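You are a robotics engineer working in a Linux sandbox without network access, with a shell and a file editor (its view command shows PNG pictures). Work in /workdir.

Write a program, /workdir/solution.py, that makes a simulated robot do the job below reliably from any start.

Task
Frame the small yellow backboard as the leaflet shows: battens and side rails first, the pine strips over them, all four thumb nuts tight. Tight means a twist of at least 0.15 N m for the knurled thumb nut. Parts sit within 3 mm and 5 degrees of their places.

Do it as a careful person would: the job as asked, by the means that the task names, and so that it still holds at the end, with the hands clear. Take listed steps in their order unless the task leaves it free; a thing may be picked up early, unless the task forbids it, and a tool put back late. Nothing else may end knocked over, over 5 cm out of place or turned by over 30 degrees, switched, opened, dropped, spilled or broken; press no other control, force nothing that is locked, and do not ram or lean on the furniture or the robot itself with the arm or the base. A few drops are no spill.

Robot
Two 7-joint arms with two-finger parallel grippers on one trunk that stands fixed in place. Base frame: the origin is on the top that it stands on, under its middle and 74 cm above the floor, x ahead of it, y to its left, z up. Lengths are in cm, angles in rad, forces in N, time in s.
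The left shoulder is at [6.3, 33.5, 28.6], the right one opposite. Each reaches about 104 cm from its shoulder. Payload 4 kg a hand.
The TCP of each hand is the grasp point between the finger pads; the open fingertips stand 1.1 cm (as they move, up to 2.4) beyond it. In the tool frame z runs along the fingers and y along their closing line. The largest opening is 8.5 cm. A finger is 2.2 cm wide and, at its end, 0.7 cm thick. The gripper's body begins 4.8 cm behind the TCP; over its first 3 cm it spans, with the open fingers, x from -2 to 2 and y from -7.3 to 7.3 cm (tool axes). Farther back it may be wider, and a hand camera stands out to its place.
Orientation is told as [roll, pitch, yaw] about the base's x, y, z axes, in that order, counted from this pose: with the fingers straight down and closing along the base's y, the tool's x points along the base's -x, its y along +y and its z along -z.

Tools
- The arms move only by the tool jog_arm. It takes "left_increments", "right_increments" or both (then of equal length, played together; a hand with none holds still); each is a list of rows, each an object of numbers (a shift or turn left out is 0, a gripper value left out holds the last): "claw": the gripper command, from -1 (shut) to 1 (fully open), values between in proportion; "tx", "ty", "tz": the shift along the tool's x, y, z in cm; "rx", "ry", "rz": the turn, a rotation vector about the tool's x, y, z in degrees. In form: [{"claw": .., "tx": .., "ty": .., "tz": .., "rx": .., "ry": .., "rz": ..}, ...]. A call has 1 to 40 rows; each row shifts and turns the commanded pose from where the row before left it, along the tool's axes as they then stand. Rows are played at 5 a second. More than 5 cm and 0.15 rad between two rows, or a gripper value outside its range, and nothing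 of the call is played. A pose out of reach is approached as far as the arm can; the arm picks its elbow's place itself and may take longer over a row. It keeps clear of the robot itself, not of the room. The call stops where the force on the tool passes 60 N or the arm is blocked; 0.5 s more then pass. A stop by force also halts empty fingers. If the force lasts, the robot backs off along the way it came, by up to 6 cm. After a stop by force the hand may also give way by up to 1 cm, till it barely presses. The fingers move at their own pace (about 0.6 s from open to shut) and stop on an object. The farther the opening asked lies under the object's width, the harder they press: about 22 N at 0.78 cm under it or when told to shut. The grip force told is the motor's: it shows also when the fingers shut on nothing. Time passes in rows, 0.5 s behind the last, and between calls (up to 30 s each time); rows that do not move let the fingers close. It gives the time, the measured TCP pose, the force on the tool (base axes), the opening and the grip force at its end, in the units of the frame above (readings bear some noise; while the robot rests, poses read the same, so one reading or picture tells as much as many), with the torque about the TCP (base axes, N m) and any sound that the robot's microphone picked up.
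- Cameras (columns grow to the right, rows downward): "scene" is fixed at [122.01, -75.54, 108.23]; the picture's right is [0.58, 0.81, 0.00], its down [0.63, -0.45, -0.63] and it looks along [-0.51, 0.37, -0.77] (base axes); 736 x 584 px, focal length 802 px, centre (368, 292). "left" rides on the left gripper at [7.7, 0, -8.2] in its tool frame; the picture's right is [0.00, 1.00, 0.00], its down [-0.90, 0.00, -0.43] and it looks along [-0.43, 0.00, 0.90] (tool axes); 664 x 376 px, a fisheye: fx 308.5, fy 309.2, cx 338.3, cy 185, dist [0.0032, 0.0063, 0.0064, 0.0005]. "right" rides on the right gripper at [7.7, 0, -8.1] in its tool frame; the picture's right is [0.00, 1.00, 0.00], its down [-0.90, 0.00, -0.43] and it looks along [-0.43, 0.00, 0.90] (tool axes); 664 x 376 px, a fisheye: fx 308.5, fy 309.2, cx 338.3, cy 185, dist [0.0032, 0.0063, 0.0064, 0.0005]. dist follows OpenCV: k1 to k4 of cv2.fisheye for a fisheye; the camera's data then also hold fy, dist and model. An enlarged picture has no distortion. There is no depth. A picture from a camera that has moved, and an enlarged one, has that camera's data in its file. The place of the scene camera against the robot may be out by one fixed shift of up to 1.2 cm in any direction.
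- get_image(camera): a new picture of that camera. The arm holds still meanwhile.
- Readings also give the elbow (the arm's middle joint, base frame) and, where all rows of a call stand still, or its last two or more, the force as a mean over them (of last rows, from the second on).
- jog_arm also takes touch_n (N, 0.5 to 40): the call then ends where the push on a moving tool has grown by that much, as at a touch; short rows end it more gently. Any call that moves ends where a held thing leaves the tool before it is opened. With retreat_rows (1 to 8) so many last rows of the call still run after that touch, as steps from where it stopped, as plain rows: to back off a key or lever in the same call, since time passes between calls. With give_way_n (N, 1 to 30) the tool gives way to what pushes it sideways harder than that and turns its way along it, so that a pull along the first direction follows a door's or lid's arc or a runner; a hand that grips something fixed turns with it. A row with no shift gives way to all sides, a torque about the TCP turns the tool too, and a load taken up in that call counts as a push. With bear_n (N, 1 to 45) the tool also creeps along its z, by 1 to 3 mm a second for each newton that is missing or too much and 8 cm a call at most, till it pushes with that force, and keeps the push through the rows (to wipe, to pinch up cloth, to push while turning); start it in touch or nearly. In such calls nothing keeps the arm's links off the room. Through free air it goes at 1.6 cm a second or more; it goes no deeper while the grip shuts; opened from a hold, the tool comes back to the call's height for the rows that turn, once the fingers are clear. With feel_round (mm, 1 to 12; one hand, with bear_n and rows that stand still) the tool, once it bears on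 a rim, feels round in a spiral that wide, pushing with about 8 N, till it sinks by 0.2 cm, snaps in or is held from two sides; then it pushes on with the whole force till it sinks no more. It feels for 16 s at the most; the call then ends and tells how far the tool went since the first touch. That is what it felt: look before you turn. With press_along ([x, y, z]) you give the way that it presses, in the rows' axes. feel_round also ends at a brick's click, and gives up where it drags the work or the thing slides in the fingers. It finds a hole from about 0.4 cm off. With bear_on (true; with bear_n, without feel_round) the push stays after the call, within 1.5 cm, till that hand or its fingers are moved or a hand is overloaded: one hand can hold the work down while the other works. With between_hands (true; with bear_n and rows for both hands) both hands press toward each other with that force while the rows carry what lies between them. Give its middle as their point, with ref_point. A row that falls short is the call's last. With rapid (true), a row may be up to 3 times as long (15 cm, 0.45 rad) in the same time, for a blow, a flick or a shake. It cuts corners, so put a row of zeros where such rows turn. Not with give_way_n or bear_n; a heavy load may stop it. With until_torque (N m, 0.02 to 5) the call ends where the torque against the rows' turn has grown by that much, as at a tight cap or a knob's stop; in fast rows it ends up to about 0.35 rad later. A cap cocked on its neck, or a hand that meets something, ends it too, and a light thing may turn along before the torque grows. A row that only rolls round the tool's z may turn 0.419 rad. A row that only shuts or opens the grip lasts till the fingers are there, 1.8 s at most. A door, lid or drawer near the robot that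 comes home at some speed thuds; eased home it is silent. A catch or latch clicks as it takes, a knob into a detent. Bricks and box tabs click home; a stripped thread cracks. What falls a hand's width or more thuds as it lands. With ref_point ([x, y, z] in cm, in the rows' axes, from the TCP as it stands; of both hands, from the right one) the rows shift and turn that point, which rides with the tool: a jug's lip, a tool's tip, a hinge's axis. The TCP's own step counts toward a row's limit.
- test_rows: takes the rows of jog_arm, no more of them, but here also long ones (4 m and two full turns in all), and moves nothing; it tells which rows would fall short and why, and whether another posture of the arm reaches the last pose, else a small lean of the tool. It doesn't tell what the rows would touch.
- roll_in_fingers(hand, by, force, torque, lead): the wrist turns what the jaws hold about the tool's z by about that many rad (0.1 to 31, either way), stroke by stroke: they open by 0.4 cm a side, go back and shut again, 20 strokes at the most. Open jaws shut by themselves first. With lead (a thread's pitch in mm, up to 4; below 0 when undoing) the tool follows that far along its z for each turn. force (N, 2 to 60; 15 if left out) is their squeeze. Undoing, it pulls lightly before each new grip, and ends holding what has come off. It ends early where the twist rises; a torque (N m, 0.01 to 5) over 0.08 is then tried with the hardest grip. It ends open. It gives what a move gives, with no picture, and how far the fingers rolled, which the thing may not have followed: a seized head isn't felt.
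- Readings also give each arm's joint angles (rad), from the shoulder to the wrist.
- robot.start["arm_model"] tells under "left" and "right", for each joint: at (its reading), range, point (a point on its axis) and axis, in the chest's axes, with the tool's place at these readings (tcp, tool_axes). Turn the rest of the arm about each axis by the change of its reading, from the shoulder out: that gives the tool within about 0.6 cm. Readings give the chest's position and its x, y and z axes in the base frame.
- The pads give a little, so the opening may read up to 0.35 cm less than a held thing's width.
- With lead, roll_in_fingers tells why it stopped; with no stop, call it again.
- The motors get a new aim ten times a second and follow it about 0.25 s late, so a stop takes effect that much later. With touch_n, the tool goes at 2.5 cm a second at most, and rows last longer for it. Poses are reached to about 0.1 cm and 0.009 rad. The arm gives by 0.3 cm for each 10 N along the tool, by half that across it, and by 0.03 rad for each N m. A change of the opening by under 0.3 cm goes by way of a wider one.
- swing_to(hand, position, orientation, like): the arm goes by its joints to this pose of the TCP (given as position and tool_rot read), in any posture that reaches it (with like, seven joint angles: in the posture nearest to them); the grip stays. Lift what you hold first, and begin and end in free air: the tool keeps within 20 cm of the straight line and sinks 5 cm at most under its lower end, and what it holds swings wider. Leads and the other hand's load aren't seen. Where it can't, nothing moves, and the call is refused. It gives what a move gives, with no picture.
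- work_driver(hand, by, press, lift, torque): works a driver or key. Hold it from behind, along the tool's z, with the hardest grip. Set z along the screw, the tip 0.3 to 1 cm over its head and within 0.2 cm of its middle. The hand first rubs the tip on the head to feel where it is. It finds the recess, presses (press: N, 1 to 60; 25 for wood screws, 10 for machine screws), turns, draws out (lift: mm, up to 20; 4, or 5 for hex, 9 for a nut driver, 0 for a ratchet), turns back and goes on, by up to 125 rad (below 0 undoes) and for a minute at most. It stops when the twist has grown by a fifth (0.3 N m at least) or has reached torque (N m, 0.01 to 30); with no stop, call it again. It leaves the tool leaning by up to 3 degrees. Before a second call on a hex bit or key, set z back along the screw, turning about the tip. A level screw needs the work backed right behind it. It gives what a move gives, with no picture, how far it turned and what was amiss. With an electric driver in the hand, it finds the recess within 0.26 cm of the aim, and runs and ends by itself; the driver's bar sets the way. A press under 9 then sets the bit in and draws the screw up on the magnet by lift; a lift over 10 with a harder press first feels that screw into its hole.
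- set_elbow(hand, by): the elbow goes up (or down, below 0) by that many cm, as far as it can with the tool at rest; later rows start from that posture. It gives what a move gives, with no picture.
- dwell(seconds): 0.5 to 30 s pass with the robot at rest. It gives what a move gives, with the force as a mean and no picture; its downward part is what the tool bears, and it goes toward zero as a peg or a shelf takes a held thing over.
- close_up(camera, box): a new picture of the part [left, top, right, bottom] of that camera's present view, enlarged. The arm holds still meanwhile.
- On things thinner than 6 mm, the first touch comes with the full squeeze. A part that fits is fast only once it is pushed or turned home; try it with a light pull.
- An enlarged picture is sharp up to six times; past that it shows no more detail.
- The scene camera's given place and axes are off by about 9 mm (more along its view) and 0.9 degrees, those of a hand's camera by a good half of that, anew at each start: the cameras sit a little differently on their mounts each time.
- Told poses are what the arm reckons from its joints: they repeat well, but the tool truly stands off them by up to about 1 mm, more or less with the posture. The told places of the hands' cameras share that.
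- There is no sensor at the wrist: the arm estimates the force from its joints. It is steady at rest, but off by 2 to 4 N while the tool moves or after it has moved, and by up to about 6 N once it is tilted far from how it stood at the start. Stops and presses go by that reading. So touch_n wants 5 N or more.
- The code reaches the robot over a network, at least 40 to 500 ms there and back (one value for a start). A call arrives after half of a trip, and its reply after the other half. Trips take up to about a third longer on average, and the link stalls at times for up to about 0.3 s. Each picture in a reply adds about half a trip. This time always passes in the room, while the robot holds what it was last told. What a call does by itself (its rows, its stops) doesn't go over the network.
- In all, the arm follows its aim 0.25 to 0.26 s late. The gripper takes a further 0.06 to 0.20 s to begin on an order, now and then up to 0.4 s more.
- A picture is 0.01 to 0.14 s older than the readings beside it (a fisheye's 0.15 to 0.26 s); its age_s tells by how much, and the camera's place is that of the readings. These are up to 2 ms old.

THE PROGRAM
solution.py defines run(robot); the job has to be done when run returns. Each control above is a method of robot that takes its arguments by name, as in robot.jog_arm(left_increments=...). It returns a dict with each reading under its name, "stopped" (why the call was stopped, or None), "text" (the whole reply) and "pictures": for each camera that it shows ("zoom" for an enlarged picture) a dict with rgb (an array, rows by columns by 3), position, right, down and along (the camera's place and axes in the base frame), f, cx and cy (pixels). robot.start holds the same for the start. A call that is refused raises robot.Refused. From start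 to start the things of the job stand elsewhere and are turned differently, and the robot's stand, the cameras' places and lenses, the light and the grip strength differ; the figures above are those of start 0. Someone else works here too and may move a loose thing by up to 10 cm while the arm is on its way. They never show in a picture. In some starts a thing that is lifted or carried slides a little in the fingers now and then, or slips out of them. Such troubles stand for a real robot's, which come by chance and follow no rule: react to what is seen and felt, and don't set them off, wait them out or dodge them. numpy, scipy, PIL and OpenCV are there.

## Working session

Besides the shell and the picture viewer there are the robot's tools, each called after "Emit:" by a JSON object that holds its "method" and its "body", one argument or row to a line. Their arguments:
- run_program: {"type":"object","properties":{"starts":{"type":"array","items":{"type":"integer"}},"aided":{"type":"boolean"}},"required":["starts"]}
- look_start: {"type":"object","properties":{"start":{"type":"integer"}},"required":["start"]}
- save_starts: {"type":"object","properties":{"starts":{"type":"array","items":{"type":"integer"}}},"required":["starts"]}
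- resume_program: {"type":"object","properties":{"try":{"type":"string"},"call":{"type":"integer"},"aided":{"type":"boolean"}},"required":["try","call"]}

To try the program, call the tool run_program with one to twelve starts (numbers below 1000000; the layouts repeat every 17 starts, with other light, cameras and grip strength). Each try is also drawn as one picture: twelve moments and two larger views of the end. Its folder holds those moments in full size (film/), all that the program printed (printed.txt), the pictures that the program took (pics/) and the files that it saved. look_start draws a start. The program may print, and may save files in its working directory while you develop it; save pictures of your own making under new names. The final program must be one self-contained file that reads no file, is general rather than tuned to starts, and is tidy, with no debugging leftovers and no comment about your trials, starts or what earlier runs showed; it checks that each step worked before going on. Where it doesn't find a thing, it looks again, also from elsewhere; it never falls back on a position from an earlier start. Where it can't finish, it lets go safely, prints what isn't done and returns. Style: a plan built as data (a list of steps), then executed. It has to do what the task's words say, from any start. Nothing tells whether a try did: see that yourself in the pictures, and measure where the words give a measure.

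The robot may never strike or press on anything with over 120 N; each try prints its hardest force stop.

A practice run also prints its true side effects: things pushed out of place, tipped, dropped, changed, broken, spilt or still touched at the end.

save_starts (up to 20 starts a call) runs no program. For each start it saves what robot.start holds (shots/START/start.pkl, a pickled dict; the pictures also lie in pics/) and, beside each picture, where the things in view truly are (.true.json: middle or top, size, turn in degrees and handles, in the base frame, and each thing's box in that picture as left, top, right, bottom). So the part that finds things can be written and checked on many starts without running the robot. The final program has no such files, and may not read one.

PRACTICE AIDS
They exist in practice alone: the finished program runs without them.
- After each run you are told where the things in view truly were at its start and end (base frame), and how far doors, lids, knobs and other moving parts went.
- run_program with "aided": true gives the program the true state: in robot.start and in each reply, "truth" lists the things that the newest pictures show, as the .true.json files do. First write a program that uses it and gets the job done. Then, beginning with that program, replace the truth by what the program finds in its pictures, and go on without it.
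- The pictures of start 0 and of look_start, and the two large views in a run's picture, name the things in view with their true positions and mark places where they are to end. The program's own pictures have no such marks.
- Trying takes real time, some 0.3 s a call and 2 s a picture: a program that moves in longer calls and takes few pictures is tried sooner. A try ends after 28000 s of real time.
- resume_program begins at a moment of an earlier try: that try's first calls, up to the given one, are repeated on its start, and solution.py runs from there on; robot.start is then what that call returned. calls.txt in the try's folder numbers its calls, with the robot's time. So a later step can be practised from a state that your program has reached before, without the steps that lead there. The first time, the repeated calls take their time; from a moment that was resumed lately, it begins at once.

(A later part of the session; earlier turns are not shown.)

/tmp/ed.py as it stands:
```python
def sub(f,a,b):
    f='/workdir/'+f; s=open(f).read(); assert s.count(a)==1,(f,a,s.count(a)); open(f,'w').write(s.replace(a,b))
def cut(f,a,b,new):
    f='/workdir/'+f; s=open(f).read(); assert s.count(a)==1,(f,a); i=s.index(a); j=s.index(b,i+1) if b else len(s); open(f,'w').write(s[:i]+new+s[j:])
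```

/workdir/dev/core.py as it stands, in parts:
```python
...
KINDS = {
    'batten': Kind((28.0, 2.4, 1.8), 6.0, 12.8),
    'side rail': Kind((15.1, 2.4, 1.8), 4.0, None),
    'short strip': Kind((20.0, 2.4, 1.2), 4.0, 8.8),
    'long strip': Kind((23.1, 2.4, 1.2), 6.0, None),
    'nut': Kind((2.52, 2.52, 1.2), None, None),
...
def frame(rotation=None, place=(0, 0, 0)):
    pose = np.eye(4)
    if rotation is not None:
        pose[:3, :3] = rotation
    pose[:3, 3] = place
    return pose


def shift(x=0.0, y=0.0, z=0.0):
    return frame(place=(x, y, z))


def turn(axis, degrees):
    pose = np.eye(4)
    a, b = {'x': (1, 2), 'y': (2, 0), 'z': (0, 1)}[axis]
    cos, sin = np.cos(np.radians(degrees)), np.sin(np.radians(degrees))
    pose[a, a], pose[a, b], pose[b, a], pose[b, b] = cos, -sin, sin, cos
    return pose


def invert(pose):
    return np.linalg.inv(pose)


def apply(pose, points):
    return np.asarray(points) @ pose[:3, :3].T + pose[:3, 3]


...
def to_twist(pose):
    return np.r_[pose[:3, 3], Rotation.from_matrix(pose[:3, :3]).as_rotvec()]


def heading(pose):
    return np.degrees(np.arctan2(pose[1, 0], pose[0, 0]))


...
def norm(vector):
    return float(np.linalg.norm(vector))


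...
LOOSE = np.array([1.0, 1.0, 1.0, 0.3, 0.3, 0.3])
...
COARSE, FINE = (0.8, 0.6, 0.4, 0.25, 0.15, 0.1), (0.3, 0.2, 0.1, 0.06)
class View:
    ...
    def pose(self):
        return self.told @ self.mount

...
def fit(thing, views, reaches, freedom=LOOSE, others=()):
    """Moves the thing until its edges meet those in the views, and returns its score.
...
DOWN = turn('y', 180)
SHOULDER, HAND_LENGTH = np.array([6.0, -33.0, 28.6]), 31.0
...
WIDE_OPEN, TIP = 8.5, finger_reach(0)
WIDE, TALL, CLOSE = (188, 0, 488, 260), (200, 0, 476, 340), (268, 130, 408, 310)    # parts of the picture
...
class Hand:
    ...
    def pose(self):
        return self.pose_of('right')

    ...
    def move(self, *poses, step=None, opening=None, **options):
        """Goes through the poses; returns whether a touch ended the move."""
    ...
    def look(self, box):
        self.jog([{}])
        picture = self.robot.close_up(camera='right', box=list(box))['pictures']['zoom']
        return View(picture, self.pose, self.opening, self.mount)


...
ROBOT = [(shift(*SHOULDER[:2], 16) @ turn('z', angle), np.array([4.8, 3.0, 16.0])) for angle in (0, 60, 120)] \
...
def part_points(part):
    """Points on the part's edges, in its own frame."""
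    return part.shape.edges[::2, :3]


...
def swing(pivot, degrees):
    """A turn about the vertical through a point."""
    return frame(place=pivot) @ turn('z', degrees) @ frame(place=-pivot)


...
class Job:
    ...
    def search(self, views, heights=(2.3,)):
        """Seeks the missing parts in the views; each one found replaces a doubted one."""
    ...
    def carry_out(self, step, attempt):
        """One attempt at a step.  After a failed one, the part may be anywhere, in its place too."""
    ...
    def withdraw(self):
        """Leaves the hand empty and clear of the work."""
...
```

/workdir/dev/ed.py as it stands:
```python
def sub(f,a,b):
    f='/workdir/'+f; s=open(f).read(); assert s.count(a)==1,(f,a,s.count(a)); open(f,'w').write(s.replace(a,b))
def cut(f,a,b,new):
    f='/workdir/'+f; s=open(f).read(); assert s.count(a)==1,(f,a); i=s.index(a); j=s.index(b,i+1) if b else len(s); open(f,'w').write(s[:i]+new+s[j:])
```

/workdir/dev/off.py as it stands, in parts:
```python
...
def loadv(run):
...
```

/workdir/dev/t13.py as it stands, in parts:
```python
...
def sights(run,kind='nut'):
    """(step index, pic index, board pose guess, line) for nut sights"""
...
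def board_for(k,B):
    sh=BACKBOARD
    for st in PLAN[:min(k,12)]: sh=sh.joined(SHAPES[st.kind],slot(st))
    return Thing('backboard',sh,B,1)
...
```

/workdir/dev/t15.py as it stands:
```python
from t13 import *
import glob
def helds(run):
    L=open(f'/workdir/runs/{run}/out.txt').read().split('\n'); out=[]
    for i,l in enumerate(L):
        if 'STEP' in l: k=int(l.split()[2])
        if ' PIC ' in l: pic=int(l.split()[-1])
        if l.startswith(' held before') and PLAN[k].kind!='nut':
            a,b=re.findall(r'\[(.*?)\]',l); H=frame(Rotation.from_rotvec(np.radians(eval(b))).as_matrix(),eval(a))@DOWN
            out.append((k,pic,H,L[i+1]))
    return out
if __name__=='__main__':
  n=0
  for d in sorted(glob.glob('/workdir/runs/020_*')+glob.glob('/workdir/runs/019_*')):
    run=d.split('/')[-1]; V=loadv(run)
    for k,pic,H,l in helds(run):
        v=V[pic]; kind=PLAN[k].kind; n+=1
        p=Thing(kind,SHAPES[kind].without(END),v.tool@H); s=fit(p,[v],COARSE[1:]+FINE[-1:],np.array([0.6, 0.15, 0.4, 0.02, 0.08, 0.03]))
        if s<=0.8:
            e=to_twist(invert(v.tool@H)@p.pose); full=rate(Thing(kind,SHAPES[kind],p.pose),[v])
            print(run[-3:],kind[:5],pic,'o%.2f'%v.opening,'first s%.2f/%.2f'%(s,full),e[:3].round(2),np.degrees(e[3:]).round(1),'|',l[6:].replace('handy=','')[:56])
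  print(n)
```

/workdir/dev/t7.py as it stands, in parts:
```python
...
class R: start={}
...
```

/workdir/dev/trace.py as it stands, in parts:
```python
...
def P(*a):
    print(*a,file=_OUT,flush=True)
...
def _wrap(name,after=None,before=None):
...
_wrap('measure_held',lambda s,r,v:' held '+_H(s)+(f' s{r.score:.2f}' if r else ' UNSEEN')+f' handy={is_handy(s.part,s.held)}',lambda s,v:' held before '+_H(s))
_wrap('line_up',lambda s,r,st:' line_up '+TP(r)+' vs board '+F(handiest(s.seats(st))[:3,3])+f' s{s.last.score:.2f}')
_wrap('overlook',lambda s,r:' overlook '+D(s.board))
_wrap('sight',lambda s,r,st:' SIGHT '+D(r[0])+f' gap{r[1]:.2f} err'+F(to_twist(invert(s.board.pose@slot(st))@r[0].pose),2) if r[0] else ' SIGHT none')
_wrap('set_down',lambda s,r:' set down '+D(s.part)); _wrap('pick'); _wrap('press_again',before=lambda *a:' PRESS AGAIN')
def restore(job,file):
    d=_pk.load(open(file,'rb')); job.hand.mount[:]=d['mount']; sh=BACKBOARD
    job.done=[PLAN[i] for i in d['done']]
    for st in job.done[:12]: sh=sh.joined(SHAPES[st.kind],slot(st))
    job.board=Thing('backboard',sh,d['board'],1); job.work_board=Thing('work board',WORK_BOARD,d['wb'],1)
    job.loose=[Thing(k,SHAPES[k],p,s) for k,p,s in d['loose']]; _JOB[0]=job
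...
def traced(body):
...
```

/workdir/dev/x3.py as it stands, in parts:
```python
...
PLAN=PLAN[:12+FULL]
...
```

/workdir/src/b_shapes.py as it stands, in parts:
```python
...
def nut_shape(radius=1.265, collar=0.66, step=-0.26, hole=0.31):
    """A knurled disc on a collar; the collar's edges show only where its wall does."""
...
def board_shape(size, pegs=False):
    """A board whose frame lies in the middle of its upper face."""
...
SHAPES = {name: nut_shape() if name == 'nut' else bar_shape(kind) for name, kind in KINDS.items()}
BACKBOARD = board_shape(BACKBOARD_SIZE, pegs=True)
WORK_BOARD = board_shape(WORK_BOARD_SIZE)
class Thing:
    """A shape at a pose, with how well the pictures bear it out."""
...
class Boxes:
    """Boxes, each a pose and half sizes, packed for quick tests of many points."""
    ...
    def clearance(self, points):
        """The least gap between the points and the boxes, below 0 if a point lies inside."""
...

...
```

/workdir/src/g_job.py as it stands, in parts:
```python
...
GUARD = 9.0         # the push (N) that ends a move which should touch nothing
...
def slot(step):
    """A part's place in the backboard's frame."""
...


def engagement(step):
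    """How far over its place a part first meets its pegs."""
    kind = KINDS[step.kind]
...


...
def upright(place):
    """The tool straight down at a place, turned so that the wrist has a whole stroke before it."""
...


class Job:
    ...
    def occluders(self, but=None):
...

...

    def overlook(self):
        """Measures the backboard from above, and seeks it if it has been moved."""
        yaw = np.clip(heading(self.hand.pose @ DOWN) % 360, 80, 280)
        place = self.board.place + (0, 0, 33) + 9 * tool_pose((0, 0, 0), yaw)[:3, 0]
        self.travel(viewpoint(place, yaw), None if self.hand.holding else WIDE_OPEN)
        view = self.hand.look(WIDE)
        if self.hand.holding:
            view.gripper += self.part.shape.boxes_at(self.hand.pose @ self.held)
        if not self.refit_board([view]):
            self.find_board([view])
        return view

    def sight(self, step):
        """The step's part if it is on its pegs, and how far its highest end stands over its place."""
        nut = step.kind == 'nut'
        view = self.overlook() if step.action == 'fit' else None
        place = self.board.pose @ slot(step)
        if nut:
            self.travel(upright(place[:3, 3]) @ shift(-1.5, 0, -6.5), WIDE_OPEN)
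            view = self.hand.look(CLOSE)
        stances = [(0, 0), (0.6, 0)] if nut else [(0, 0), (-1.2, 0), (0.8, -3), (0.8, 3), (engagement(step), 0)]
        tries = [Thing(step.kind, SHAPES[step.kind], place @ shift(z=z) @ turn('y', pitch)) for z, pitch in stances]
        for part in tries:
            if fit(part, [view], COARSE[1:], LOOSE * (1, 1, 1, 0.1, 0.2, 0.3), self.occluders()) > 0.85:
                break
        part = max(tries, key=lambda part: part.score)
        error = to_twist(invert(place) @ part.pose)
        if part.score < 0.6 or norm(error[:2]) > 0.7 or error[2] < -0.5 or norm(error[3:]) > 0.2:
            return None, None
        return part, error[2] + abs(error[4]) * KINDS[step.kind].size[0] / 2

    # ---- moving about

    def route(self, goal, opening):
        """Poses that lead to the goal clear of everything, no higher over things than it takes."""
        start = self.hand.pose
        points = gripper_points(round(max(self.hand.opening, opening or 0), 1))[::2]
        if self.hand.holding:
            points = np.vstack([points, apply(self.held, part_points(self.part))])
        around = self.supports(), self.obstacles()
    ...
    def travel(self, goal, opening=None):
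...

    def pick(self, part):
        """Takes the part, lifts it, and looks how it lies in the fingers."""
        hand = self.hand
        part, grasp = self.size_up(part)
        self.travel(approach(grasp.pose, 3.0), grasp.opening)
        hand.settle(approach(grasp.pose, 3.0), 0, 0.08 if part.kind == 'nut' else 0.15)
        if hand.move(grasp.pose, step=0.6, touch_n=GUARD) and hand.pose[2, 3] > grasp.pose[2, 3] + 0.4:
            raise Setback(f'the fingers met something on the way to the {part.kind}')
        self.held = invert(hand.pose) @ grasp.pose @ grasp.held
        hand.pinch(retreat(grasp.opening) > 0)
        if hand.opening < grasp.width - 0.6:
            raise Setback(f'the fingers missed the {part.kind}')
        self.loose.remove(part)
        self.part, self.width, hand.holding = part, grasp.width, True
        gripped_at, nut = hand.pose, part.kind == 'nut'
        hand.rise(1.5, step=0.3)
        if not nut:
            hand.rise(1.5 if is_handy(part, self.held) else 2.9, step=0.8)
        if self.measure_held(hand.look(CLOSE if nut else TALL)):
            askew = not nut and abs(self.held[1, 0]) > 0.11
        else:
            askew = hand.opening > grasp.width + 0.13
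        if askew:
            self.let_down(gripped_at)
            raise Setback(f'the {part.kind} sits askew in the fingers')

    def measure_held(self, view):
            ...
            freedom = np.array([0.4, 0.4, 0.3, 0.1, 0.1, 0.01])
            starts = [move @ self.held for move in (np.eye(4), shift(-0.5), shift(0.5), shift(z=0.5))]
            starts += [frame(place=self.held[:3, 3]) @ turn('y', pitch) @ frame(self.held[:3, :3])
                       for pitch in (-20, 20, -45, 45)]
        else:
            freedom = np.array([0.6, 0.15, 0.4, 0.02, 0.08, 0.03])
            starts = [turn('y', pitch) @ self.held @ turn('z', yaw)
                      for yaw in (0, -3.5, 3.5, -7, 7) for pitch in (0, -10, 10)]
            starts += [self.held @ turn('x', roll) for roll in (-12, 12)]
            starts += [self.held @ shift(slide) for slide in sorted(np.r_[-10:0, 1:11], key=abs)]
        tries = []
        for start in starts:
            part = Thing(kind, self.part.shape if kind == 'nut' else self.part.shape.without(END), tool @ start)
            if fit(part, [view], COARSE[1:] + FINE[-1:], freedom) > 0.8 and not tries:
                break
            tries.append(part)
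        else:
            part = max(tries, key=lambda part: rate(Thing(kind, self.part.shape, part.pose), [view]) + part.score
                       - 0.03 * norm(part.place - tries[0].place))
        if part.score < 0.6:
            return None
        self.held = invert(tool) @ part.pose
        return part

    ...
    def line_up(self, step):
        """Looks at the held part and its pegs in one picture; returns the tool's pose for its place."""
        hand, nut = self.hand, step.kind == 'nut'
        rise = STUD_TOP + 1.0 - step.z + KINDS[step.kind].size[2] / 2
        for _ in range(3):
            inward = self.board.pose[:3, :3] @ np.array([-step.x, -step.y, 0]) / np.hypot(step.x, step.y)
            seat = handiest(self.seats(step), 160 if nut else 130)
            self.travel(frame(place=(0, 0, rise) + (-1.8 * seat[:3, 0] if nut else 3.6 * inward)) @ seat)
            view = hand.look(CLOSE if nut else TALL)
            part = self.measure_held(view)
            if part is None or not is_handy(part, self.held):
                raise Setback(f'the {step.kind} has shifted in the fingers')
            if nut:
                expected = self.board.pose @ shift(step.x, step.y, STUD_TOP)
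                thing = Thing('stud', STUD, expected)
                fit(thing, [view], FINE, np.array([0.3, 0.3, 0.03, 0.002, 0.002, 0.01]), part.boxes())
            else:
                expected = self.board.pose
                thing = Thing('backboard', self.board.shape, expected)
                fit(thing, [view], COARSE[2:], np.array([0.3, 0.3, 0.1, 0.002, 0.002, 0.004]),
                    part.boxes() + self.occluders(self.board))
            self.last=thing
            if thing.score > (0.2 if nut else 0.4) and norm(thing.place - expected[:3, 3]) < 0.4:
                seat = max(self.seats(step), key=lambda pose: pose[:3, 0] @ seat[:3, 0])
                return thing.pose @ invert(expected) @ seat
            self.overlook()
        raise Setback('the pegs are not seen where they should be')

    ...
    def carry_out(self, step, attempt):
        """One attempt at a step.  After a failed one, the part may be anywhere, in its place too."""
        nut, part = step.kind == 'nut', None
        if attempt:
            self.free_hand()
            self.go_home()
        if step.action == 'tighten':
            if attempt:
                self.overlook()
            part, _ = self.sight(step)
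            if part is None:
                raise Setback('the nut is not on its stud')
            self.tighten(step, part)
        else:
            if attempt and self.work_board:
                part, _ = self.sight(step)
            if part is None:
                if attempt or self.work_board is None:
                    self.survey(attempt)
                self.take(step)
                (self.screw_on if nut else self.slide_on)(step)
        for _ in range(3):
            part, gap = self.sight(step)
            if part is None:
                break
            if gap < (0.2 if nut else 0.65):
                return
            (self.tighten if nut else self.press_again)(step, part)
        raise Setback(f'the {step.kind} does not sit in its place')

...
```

View /workdir/runs/tmp/v.png

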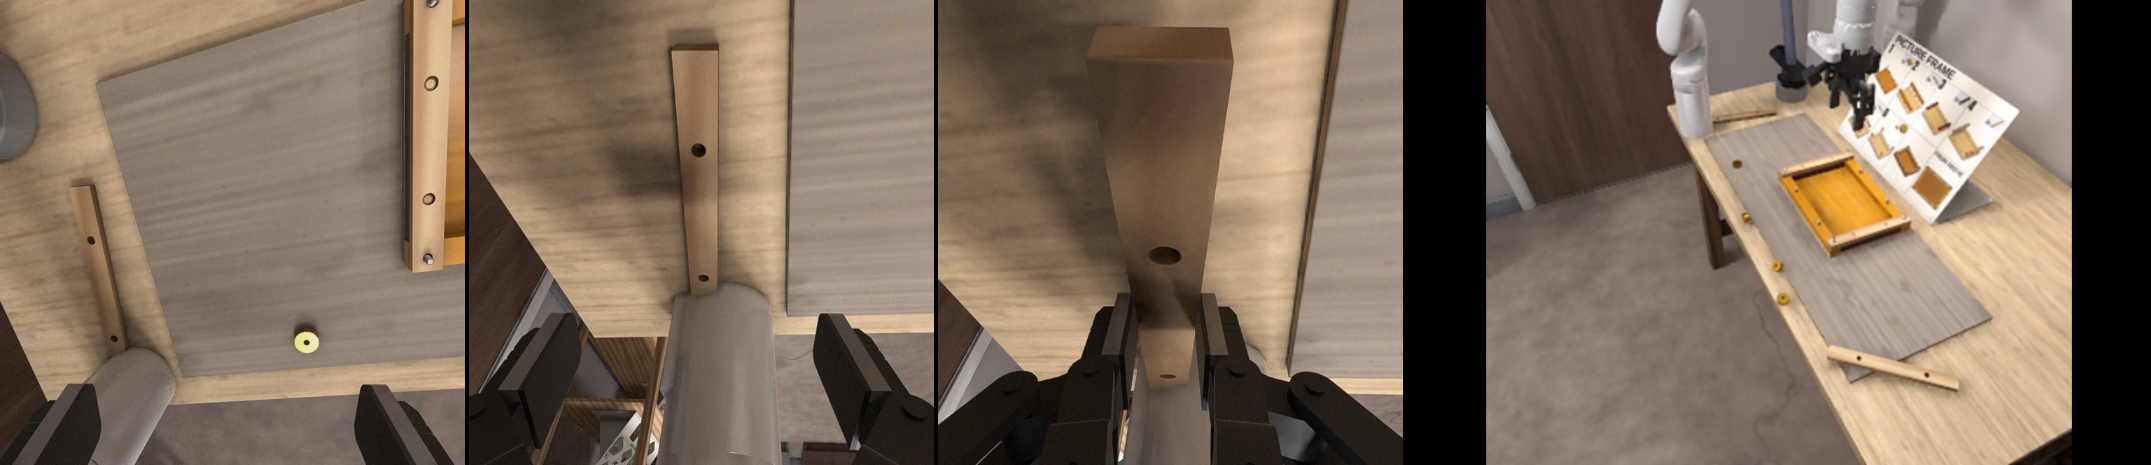

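```bash
cd /workdir; for r in runs/01[3-9]_* runs/020_*; do [ -f $r/out.txt ] && grep -h -E "SIGHT (batten|side|short|long)|PRESS AGAIN" $r/out.txt | awk -v r=$(basename $r) '{print r, $0}'; done > runs/tmp/s.txt; python3 - <<'E'
import re,collections,numpy as np
L=open('/workdir/runs/tmp/s.txt').read().split('\n'); G=collections.defaultdict(list)
for i,l in enumerate(L):
    m=re.search(r'SIGHT (.*?)\[.* gap(\S+)',l)
    if m:
        G[m[1]].append(float(m[2]))
        if float(m[2])>0.5: print(l[:140], '<<P' if 'PRESS' in L[i+1] else '')
for k,v in G.items(): print(k,len(v),np.percentile(v,[0,10,50,90,100]).round(2))
E
cd dev; python3 t15.py
```

```text
013_start57  SIGHT long strip[52.04,-21.3,4.47] h0.2 T1 s0.96 gap0.54 err[0.02,0.05,0.24,0.,-0.03,0.01] 
019_start245  SIGHT side rail[39.3,-12.67,3.03] h90.3 T2 s0.88 gap0.55 err[-0.06,-0.15,0.36,0.02,0.02,0.] 
019_start246  SIGHT long strip[52.,-3.89,4.43] h-0.5 T2 s0.97 gap0.57 err[0.06,-0.04,0.24,-0.02,-0.03,-0.01] 
019_start251  SIGHT long strip[52.06,-21.26,4.56] h0.3 T2 s0.93 gap0.63 err[0.04,0.06,0.3,0.01,-0.03,0.] 
019_start253  SIGHT long strip[52.92,-3.91,4.57] h1.0 T2 s0.90 gap0.63 err[0.05,-0.06,0.37,-0.02,-0.02,-0.01] 
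020_start264  SIGHT long strip[51.74,-21.01,4.53] h-1.1 T1 s0.92 gap0.55 err[0.06,0.06,0.29,0.01,-0.02,0.01] 
020_start266  SIGHT long strip[52.25,-23.89,4.61] h0.3 T2 s0.92 gap0.75 err[0.04,0.12,0.35,0.01,-0.03,0.01] <<P
020_start266  SIGHT long strip[52.01,-22.99,4.49] h-0.3 T2 s0.95 gap0.57 err[0.03,0.2,0.26,0.01,-0.03,0.01] 
020_start269  SIGHT long strip[53.67,-21.96,4.55] h0.2 T1 s0.95 gap0.60 err[0.03,0.17,0.29,0.,-0.03,0.01] 
020_start271  SIGHT long strip[52.11,-3.85,4.67] h-0.3 T1 s0.88 gap0.68 err[0.05,-0.15,0.45,-0.02,-0.02,0.] <<P
batten 56 [-0.04 -0.02  0.01  0.04  0.12]
side rail 56 [-0.06  0.15  0.22  0.34  0.55]
short strip 55 [-0.14 -0.09 -0.03  0.02  0.08]
long strip 54 [-0.14 -0.04  0.17  0.57  0.75]
240 batte 9 o2.41 first s0.79/0.79 [-0.07  0.   -0.03] [0.  0.2 0. ] | [0.06,-0.04,1.78] rot[-0.1,0.,0.] s0.78 True
240 long  34 o1.19 first s0.46/0.46 [ 0.   -0.11 -0.02] [-0.   0.3  0. ] | [0.05,0.02,2.63] rot[-89.6,7.9,7.7] UNSEEN False
241 short 28 o2.45 first s0.79/0.65 [ 0.03 -0.03 -0.14] [ 1.2 -0.1  1.3] | [0.23,0.01,2.54] rot[-1.5,20.2,-1.2] s0.81 False
243 long  34 o2.57 first s0.53/0.53 [-0.16  0.03  0.07] [-0.   1.   2.1] | [0.,0.04,2.2] rot[-0.3,9.9,0.2] UNSEEN True
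243 long  44 o2.57 first s0.51/0.51 [-0.23  0.15  0.06] [-0.1  1.1  1.7] | [0.01,-0.06,2.22] rot[0.,10.1,-0.3] UNSEEN True
245 batte 9 o2.40 first s0.75/0.75 [ 0.04 -0.02 -0.11] [-0.  -0.7 -0.1] | [0.02,0.03,1.82] rot[0.1,0.6,-0.2] s0.76 True
245 batte 13 o2.40 first s0.77/0.77 [-0.06  0.03 -0.02] [-0.1  0.  -0.1] | [-0.01,-0.01,1.69] rot[0.2,-0.9,0.4] s0.78 True
245 long  54 o2.44 first s0.69/0.39 [-0.15  0.14  0.04] [-0.3  0.1  0.5] | [-0.07,-0.01,3.8] rot[0.5,-58.6,-0.8] s0.73 False
246 long  38 o2.52 first s0.17/0.14 [-0.17 -0.02  0.05] [ 0.  -1.7  0.9] | [-0.89,0.08,2.2] rot[-2.6,-51.4,6.] s0.73 False
248 batte 9 o2.40 first s0.79/0.79 [ 0.   -0.02  0.05] [ 0.  -0.5 -0. ] | [0.02,0.03,1.74] rot[0.3,1.1,0.2] s0.82 True
248 batte 13 o2.40 first s0.76/0.76 [ 0.05 -0.02  0.07] [ 0.  -1.2 -0.1] | [0.01,0.04,1.85] rot[0.3,0.4,-0.1] s0.77 True
253 batte 13 o2.42 first s0.74/0.74 [-0.03 -0.05  0.01] [-0.1  0.  -0.2] | [0.06,0.01,1.73] rot[0.2,-0.1,0.] s0.75 True
253 short 29 o2.48 first s0.25/0.19 [ 0.02  0.19 -0.05] [-0.1  1.8 -0. ] | [-1.21,0.02,2.31] rot[-3.3,-49.7,5.4] s0.91 False
262 batte 8 o2.39 first s0.37/0.37 [ 0.    0.04 -0.1 ] [-0.   0.3 -0.1] | [-3.72,0.,1.85] rot[0.,0.,-0.3] s0.95 False
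262 batte 14 o2.39 first s0.79/0.79 [-0.03 -0.05 -0.17] [ 0.   1.5 -0.1] | [-0.01,-0.02,1.83] rot[-0.1,0.6,-0.1] s0.84 True
262 long  38 o2.39 first s0.40/0.18 [ 0.45 -0.03  0.19] [ 0.   3.3 -0.1] | [0.44,0.03,3.85] rot[-0.2,-58.5,-0.1] s0.67 False
264 long  41 o2.39 first s0.45/0.45 [ 0.22 -0.12  0.16] [ 0.2  0.9 -1.1] | [-1.35,0.01,3.63] rot[-0.3,29.8,0.] s0.86 False
264 long  51 o2.39 first s0.31/0.24 [-0.61  0.08  0.18] [ 0.   2.4 -0.7] | [-1.57,-0.02,3.26] rot[0.3,28.3,0.4] s0.73 False
264 long  61 o2.39 first s0.53/0.37 [-0.04 -0.02  0.01] [ 0.1  4.9 -0.4] | [-1.51,-0.04,3.55] rot[0.3,30.,0.3] s0.92 False
264 long  71 o2.39 first s0.53/0.36 [ 0.03 -0.06  0.08] [ 0.1  3.2 -0.8] | [-1.38,0.02,3.57] rot[0.,29.9,0.1] s0.91 False
264 long  81 o2.39 first s0.47/0.38 [0.04 0.06 0.06] [-0.   2.3 -0.3] | [-1.51,0.01,3.47] rot[0.,28.,0.6] s0.92 False
264 long  91 o2.39 first s0.76/0.77 [ 0.02  0.03 -0.17] [ 0.   4.7 -0.4] | [-1.64,0.01,3.21] rot[0.1,25.5,0.3] s0.96 False
264 long  97 o2.43 first s0.76/0.66 [ 0.03  0.03 -0.18] [-0.1  0.2  2.9] | [-1.1,0.06,2.16] rot[1.6,-49.9,-2.9] s0.80 False
266 short 28 o2.48 first s0.42/0.29 [-0.11 -0.03 -0.09] [-0.   1.6 -0.8] | [-3.52,0.15,-0.91] rot[2.,-51.7,-3.8] s0.60 False
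266 long  38 o2.40 first s0.79/0.75 [-0.03 -0.01 -0.26] [ 0.  -1.  -0.6] | [-0.69,0.05,2.51] rot[-0.5,-41.,0.5] s0.79 False
267 batte 13 o2.41 first s0.75/0.75 [-0.04  0.05 -0.05] [-0.1  0.3  0.1] | [0.02,0.02,1.72] rot[0.2,-0.8,-0.2] s0.83 True
267 long  38 o2.48 first s0.26/0.20 [-0.15 -0.04  0.14] [ 0.  -0.4 -0.1] | [-0.84,-0.02,2.56] rot[1.9,-39.2,-4.7] s0.79 False
268 batte 19 o2.39 first s0.77/0.77 [ 0.05  0.02 -0.13] [-0.1 -0.7  0. ] | [0.03,-0.01,1.86] rot[0.2,1.6,0.] s0.83 True
268 short 38 o2.44 first s0.78/0.60 [-0.06 -0.05 -0.18] [-0.  -0.3  1.6] | [0.27,-0.02,2.55] rot[-0.4,19.7,-1.5] s0.83 False
268 long  44 o2.39 first s0.72/0.37 [ 0.02  0.03 -0.09] [-0.  -0.4 -0.2] | [-0.88,0.08,2.08] rot[-9.2,-50.7,-4.3] s0.69 False
268 long  50 o2.39 first s0.70/0.52 [-0.08 -0.07  0.02] [ 0.1 -0.7  0.2] | [-0.96,0.01,2.19] rot[0.2,-50.6,-0.3] s0.71 False
271 batte 9 o2.40 first s0.73/0.73 [-0.02 -0.05 -0.09] [ 0.1  0.6 -0.1] | [-0.01,-0.18,1.79] rot[9.8,0.3,0.3] s0.82 False
271 batte 31 o2.40 first s0.74/0.74 [-0.02 -0.05  0.01] [ 0.1 -0.3 -0. ] | [0.07,-0.19,1.8] rot[10.4,0.4,0.] s0.78 False
271 batte 51 o2.40 first s0.77/0.77 [-0.03 -0.05  0.02] [0.  0.  0.1] | [-0.08,0.,1.53] rot[0.1,-4.7,-0.8] s0.76 False
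271 batte 62 o2.40 first s0.74/0.74 [-0.03 -0.03 -0.06] [ 0.   0.6 -0. ] | [0.,-0.2,1.79] rot[10.1,0.3,0.1] s0.82 False
271 batte 73 o2.40 first s0.76/0.76 [-0.04 -0.02 -0.06] [-0.   0.9 -0.1] | [-0.01,-0.08,1.86] rot[0.1,0.5,0.1] s0.79 True
271 long  103 o2.40 first s0.79/0.65 [-0.02 -0.09 -0.1 ] [0.  0.2 0.2] | [-0.73,-0.05,2.38] rot[0.,-39.9,-0.1] s0.79 False
382
```

```bash
cd /workdir/dev; cat > e.py <<'E'
from ed import *
sub('src/b_shapes.py',"BACKBOARD = board_shape(","SEATED_NUT = nut_shape(hole=0.2)    # the stud's tip shows in its hole\nBACKBOARD = board_shape(")
sub('src/g_job.py','''    def overlook(self):
        """Measures the backboard from above, and seeks it if it has been moved."""
        yaw = np.clip(heading(self.hand.pose @ DOWN) % 360, 80, 280)
''','''    def overlook(self, yaw=None):
        """Measures the backboard from above, and seeks it if it has been moved."""
        yaw = yaw or np.clip(heading(self.hand.pose @ DOWN) % 360, 80, 280)
''')
cut('src/g_job.py','    def sight(self, step):','    # ---- moving about','''    def glance(self, step, twist):
        """The step's part if one look shows it on its pegs, and how far its highest end stands over its place."""
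        nut = step.kind == 'nut'
        view = self.overlook(twist and 180 + twist) if step.action == 'fit' and not (nut and twist) else None
        place = self.board.pose @ slot(step)
        if nut:
            self.travel(swing(place[:3, 3], twist) @ upright(place[:3, 3]) @ shift(-1.5, 0, -6.5), WIDE_OPEN)
            view = self.hand.look(CLOSE)
            tries = [Thing('nut', SEATED_NUT, place), Thing('nut', SHAPES['nut'], place @ shift(z=0.6))]
        else:
            tries = [Thing(step.kind, SHAPES[step.kind], place @ shift(z=z) @ turn('y', pitch))
                     for z, pitch in ((0, 0), (-1.2, 0), (0.8, -3), (0.8, 3), (engagement(step), 0))]
        freedom, others = LOOSE * (1, 1, 1, 0.1, 0.1 if nut else 0.2, 0.3), [] if nut else self.occluders()
        for part in tries:
            if fit(part, [view], COARSE[1:], freedom, others) > 0.85 and not nut:
                break
        part = max(tries, key=lambda part: part.score)
        error = to_twist(invert(place) @ part.pose)
        if part.score < 0.6 or norm(error[:2]) > 0.7 or error[2] < -0.5 or norm(error[3:]) > 0.2:
            return None, np.inf
        return part, error[2] + (0 if nut else abs(error[4]) * KINDS[step.kind].size[0] / 2)

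    def sight(self, step):
        """The step's part if it is on its pegs, and whether it is right down; a doubt gets more looks."""
        seen = None
        for twist in (0, -50, 50):
            part, gap = self.glance(step, twist)
            if gap < (0.35 if step.kind == 'nut' else 0.75):
                return part, True
            seen = seen or part
        return seen, False

''')
sub('src/g_job.py','''            part, gap = self.sight(step)
            if part is None:
                break
            if gap < (0.2 if nut else 0.65):
                return
''','''            part, down = self.sight(step)
            if down:
                return
            if part is None:
                break
''')
sub('src/g_job.py',"            starts += [self.held @ turn('x', roll) for roll in (-12, 12)]\n","            starts += [self.held @ turn('x', roll) for roll in (-12, 12) if self.hand.opening > self.width + 0.1]\n")
sub('src/g_job.py',"                       - 0.03 * norm(part.place - tries[0].place))","                       + 0.2 * (part is tries[0]) - 0.03 * norm(part.place - tries[0].place))")
sub('src/g_job.py','''        gripped_at, nut = hand.pose, part.kind == 'nut'
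''','''        self.draw_clear(part)
        gripped_at, nut = hand.pose, part.kind == 'nut'
''')
sub('src/g_job.py','''    def pick(self, part):
''','''    def draw_clear(self, part):
        """Draws a gripped bar lengthwise away from the arm's foot, if its end lies under that."""
        foot, points, along = Boxes(ROBOT), apply(part.pose, part_points(part)), part.pose[:3, 0] * (1, 1, 0)
        if part.kind != 'nut' and foot.clearance(points) < -0.7:
            ways = [length * np.sign(along @ (part.place - SHOULDER)) * along for length in np.arange(1, 8, 0.5)]
            way = next((way for way in ways if foot.clearance(points + way) > 0.2), ways[0])
            self.hand.move(frame(place=way + (0, 0, 0.2)) @ self.hand.pose, step=0.5, touch_n=GUARD)

    def pick(self, part):
''')
sub('src/g_job.py',"            self.last=thing\n","")
E
python3 e.py
python3 - <<'E'
import re
p='/workdir/dev/trace.py'; s=open(p).read()
s=s.replace("+f' s{s.last.score:.2f}')",")")
s=s.replace("_wrap('overlook',lambda s,r:","_wrap('overlook',lambda s,r,*a:")
s=s.replace("_wrap('sight',lambda s,r,st:","_wrap('glance',lambda s,r,st,tw:")
open(p,'w').write(s)
E
cat x3.py f0.py; cd ..; dev/build.sh -n; cat dev/build.sh
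```

```text
FULL=globals().get('FULL',1)
_rd=Job.run_down; _sg=Job.sight
def _short(self,step):
    if CORNERS.index((step.x,step.y))<FULL: return _rd(self,step)
    self.hand.holding=False
    self.hand.call('roll_in_fingers',hand='right',by=3,force=15,torque=TIGHT,lead=PITCH); self.hand.unwind(); self.release()
def _sight(self,step):
    p,g=_sg(self,step)
    if step.kind=='nut' and p is not None and CORNERS.index((step.x,step.y))>=FULL: g=0
    return p,g
Job.run_down=_short; Job.sight=_sight
PLAN=PLAN[:12+FULL]
def _measure(job):
    step=PLAN[8]; nut,_=job.sight(step); h=job.hand
    pose=upright(nut.place+(0,0,TIP-0.3)); job.travel(shift(z=2.5)@pose,4.2); h.settle(shift(z=2.5)@pose,0,0.1); h.move(pose,step=0.6)
    for grip in (0,1):
        P('MEASURE grip',grip)
        if grip: h.pinch(False)
        for d in [1]*4+[-1]*10+[-3]*5+([3]*12 if grip else []):
            h.robot.r.jog_arm(right_increments=[{'rz':d},{}]); r=h.robot.r.jog_arm(right_increments=[{},{},{}]); _N[0]+=2; h.readings.update(r)
            print('%d:%.1f/%.2f'%(d,heading(h.pose@DOWN),r['right_moment'][2]),end=' ',file=_OUT)
        P('')
    job.release()
def _body(robot):
    job=Job(robot); job.get_ready()
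    ok=all(job.see_to(step) for step in PLAN)
    if ok and FULL: _measure(job)
    job.withdraw(); print('done',len(job.done))
run=traced(_body)
FULL=0
#!/bin/bash
# usage: dev/build.sh [tail files...]  -> core.py (importable) and solution.py (core + tails)
cd /workdir; cat src/[a-z]_*.py > dev/core.py
if [ "$1" != "-n" ]; then cat dev/core.py "$@" > solution.py; fi
```

```bash
cd /workdir/dev; cat > e.py <<'E'
from ed import *
sub('src/g_job.py','''    def overlook(self, yaw=None):
        """Measures the backboard from above, and seeks it if it has been moved."""
        yaw = yaw or np.clip(heading(self.hand.pose @ DOWN) % 360, 80, 280)
''','''    def overlook(self, twist=0):
        """Measures the backboard from above, and seeks it if it has been moved."""
        yaw = 180 + twist if twist else np.clip(heading(self.hand.pose @ DOWN) % 360, 80, 280)
''')
sub('src/g_job.py',"self.overlook(twist and 180 + twist) if","self.overlook(twist) if")
E
python3 e.py; cd ..; dev/build.sh -n; cd dev
sed -i 's/p,g=_sg(self,step)/p,g=_sg(self,step,twist)/; s/def _sight(self,step):/def _sight(self,step,twist):/; s/_sg=Job.sight/_sg=Job.glance/; s/Job.sight=_sight/Job.glance=_sight/' x3.py
cat > t17.py <<'E'
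from t13 import *
import glob,multiprocessing as mp
def one(d):
    run=d.split('/')[-1]; out=[]
    try: V=loadv(run); S=sights(run)
    except Exception as e: return ''
    for k,pic,B,l in S:
        v=V[pic]; j=Job(R()); j.board=board_for(k,B); j.overlook=lambda *a:None; j.travel=lambda *a:None; j.hand.look=lambda b:v
        p,g=j.glance(PLAN[k],0)
        out.append(('N' if 'none' in l else '')+(f'{p.score:.2f}/{g:.2f}' if p else '-'))
    return run+' '+' '.join(out)
if __name__=='__main__':
    with mp.Pool(4) as P: print('\n'.join(filter(None,P.map(one,sorted(glob.glob('/workdir/runs/01[6-9]_*')+glob.glob('/workdir/runs/020_*'))))))
E
python3 t17.py
```

```text
016_start70 0.87/0.53 0.87/0.55 0.86/0.54 0.85/0.60 N- 0.87/0.58 0.87/0.59 N- N-
016_start77 0.85/0.43 0.89/0.49 0.85/0.50 0.86/0.51 0.84/0.57 0.89/0.61
016_start79 N- 0.84/0.59 0.83/0.64 0.86/0.54 0.87/0.55 0.87/0.54 N- N- N- N- N- 0.85/0.54
016_start80 0.87/0.59 0.86/0.57 0.82/0.47 0.84/0.43 0.85/0.57 0.89/0.52
017_start172 
017_start174 
017_start175 
017_start176 
017_start178 
017_start181 
017_start185 
017_start186 
018_start189 
018_start190 
018_start192 
018_start193 
018_start202 
018_start210 
018_start219 
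018_start227 
019_start238 0.83/0.59 0.86/0.51 0.85/0.44 0.87/0.52
019_start239 0.78/0.53 0.85/0.61 0.84/0.60 0.88/0.64
019_start240 0.86/0.54 0.85/0.52 N- 0.84/0.54 0.85/0.61
019_start241 N- 0.87/0.50 0.87/0.55 0.90/0.45 N- N- N- N- N- N- N- N- N-
019_start242 0.88/0.53 0.87/0.52 0.84/0.52 0.86/0.54
019_start243 0.85/0.50 0.87/0.46 N- 0.87/0.53 0.90/0.55
019_start244 0.87/0.57 0.86/0.48 0.85/0.58 0.87/0.59
019_start245 0.88/0.50 0.87/0.46 0.83/0.54 0.82/0.49
019_start246 0.88/0.50 0.87/0.53 0.88/0.56 0.86/0.58
019_start248 0.85/0.58 0.88/0.57 0.86/0.62 0.82/0.68
019_start251 0.88/0.46 0.88/0.47 0.87/0.50 N- 0.89/0.55
019_start253 0.83/0.46 0.82/0.55 0.89/0.58 0.86/0.59
020_start258 0.90/0.04 0.92/-0.05 0.90/0.11 0.90/-0.00 0.92/-0.01 0.93/-0.01 0.92/-0.04 0.91/-0.04 0.90/0.12 0.90/0.13 0.90/-0.02 0.91/-0.04
020_start262 0.84/0.29 0.92/0.03 0.91/0.02 0.93/0.03 0.90/0.14 0.91/0.08 0.91/0.03 0.85/0.24 N0.86/0.12 0.86/0.20 N0.85/0.25 N0.87/0.12 N0.87/0.13 0.85/0.10 N0.90/-0.01 N0.86/0.13 0.87/0.14 0.87/0.10 0.93/-0.06 0.93/-0.05 0.92/0.06 0.91/0.08 0.91/-0.04 0.91/-0.10
020_start264 0.91/-0.00 0.93/-0.08 0.92/0.11 0.91/0.01 0.93/-0.01 0.92/-0.03 0.93/-0.02 0.93/-0.07 0.91/0.09 0.92/0.11 0.92/-0.00 0.90/0.03
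020_start266 0.90/0.01 0.91/-0.03 0.92/0.12 0.89/0.07 0.92/-0.01 0.93/-0.05 0.92/-0.05 0.92/-0.04 0.94/0.08 0.93/0.12 0.89/0.14 N0.88/0.02 0.88/0.07 0.88/0.05
020_start267 0.89/0.02 0.90/-0.07 0.90/0.06 0.92/-0.07 0.89/0.06 0.90/0.06 0.92/-0.06 0.90/-0.03 0.90/0.03 0.91/0.01 0.92/-0.05 0.92/-0.04
020_start268 0.86/0.12 0.89/0.03 0.86/0.13 0.89/0.05 N0.81/0.28 N0.82/0.25 N0.85/0.17 0.86/0.19 0.82/0.22 0.83/0.17 0.83/0.20 N0.81/0.23 N0.83/0.23 N0.84/0.20 N0.83/0.23 N0.82/0.18 N0.82/0.23
020_start269 0.87/0.13 0.91/0.08 0.91/0.09 0.91/0.07 0.92/-0.00 0.91/0.02 0.91/0.04 0.91/0.07 0.91/-0.07 0.92/0.02 0.90/0.01 0.92/0.01 0.91/-0.06 0.91/-0.01 0.92/-0.01 0.90/0.11 0.88/0.18 0.89/0.18 0.88/0.10 0.90/0.15 0.91/0.01 0.88/0.04 0.89/0.02 0.92/-0.03 0.92/-0.05 0.89/0.15 0.89/0.15 0.90/-0.00 0.90/0.02
020_start271 N0.91/0.12 N0.91/0.02 N- N- N0.90/0.11 0.90/0.09 0.89/0.12 0.92/0.02 0.92/0.02 0.91/0.03 0.92/-0.07 0.92/0.05 0.91/0.05 0.91/0.04 0.91/-0.07 0.91/0.03 0.91/0.01 0.89/0.12 0.90/0.01 N0.89/0.10 N0.90/0.06 0.91/0.06 N0.91/0.04 N0.90/0.03 0.92/0.02 0.90/-0.02 0.92/-0.02 0.92/-0.07 0.88/0.06 N0.86/0.14 0.87/0.11 N0.88/0.11 0.89/0.05 0.88/0.08 N0.88/0.07 0.90/0.04 0.88/0.10 N0.88/0.10 0.87/0.05 0.88/0.05 0.87/0.08 N- 0.86/0.09 0.88/0.13 0.88/0.09 0.90/0.10 0.90/0.05
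```

```bash
cd /workdir/dev; ls; grep -l restore *.py
```

```text
build.sh
core.py
dims.py
e.py
ed.py
f0.py
gs.py
lg.sh
lib0.py
lq.sh
m.py
m0.png
m1.png
m2.png
mont.py
off.py
op.py
p1.py
p2.py
q.py
sk.py
t1.py
t10.py
t11.py
t12.py
t13.py
t14.py
t15.py
t16.py
t17.py
t2.py
t3.py
t4.py
t5.py
t7.py
t8.py
t9.py
tab.py
trace.py
v1.py
v2.py
v3.py
v4.py
v5.py
v6.py
x1.py
x2.py
x3.py
x4.py
trace.py
```

```bash
cd /workdir
cat > dev/x5.py <<'E'
def _body(robot):
    job=Job(robot); restore(job,'/workdir/runs/020_start264/state182.pkl')
    job.carry_out(PLAN[6],1)
    for k in (4,6):
        for tw in (0,-50,50): job.glance(PLAN[k],tw)
    for k in (8,9,10,11):
        for tw in (0,-50,50): job.glance(PLAN[k],tw)
    job.withdraw(); print('done',len(job.done))
run=traced(_body)
E
dev/build.sh dev/trace.py dev/x5.py
```

```text
(no output)
```

Emit:
{"method": "resume_program", "body": {
  "try": "020_start264",
  "call": 182
}}

```text
start 264: the program ran to its end; ended at 479 s after 147 calls; force stops 0; side effects: none; picture: runs/021_start264/film.png
truly, at the start (base frame, cm): small yellow backboard middle [52.0, -12.5, 3.4], turned 0.0 degrees; yellow frame batten middle [33.0, -17.0, 1.8], turned 90.0 degrees; yellow frame batten middle [71.0, -17.0, 1.8], turned 90.0 degrees; brown side rail middle [27.5, -17.0, 1.8], turned 90.0 degrees; brown side rail middle [76.8, -23.1, 1.8], turned -100.0 degrees; short pine cover strip middle [22.0, -17.0, 1.5], turned 90.0 degrees; short pine cover strip middle [82.0, -17.0, 1.5], turned 90.0 degrees; long pine cover strip middle [11.3, -14.9, 1.3], turned -100.0 degrees; long pine cover strip middle [93.0, -25.2, 1.4], turned 51.0 degrees; knurled thumb nut middle [46.7, -34.2, 1.2], turned -176.0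 degrees; knurled thumb nut middle [27.7, -29.0, 1.5], turned -117.0 degrees; knurled thumb nut middle [70.9, -36.2, 0.6], turned 175.0 degrees; knurled thumb nut middle [62.9, -33.7, 1.1], turned 101.0 degrees; picture frame leaflet middle [44.9, 13.1, 13.3], turned 1.0 degrees; frame work board middle [52.0, -17.0, 0.5], turned 0.0 degrees
truly, at the end (base frame, cm): small yellow backboard middle [51.9, -12.2, 3.4], turned -2.0 degrees; yellow frame batten middle [51.6, -21.0, 2.7], turned -1.0 degrees; yellow frame batten middle [52.2, -3.4, 2.7], turned 179.0 degrees; brown side rail middle [39.1, -11.9, 2.7], turned -92.0 degrees; brown side rail middle [64.6, -12.6, 2.7], turned -91.0 degrees; short pine cover strip middle [39.1, -11.9, 4.2], turned 89.0 degrees; short pine cover strip middle [64.7, -12.5, 4.2], turned 88.0 degrees; long pine cover strip middle [52.1, -3.4, 4.2], turned 179.0 degrees; long pine cover strip middle [93.0, -25.2, 1.4], turned 51.0 degrees; knurled thumb nut middle [46.7, -34.2, 1.2], turned -176.0 degrees; knurled thumb nut middle [27.7, -29.0, 1.5], turned -117.0 degrees; knurled thumb nut middle [70.9, -36.2, 0.6], turned 175.0 degrees; knurled thumb nut middle [62.9, -33.7, 1.1], turned 100.0 degrees; frame work board middle [52.0, -17.0, 0.5], turned 0.0 degrees; picture frame leaflet middle [44.9, 13.1, 13.3], turned 1.0 degrees
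done 6
```

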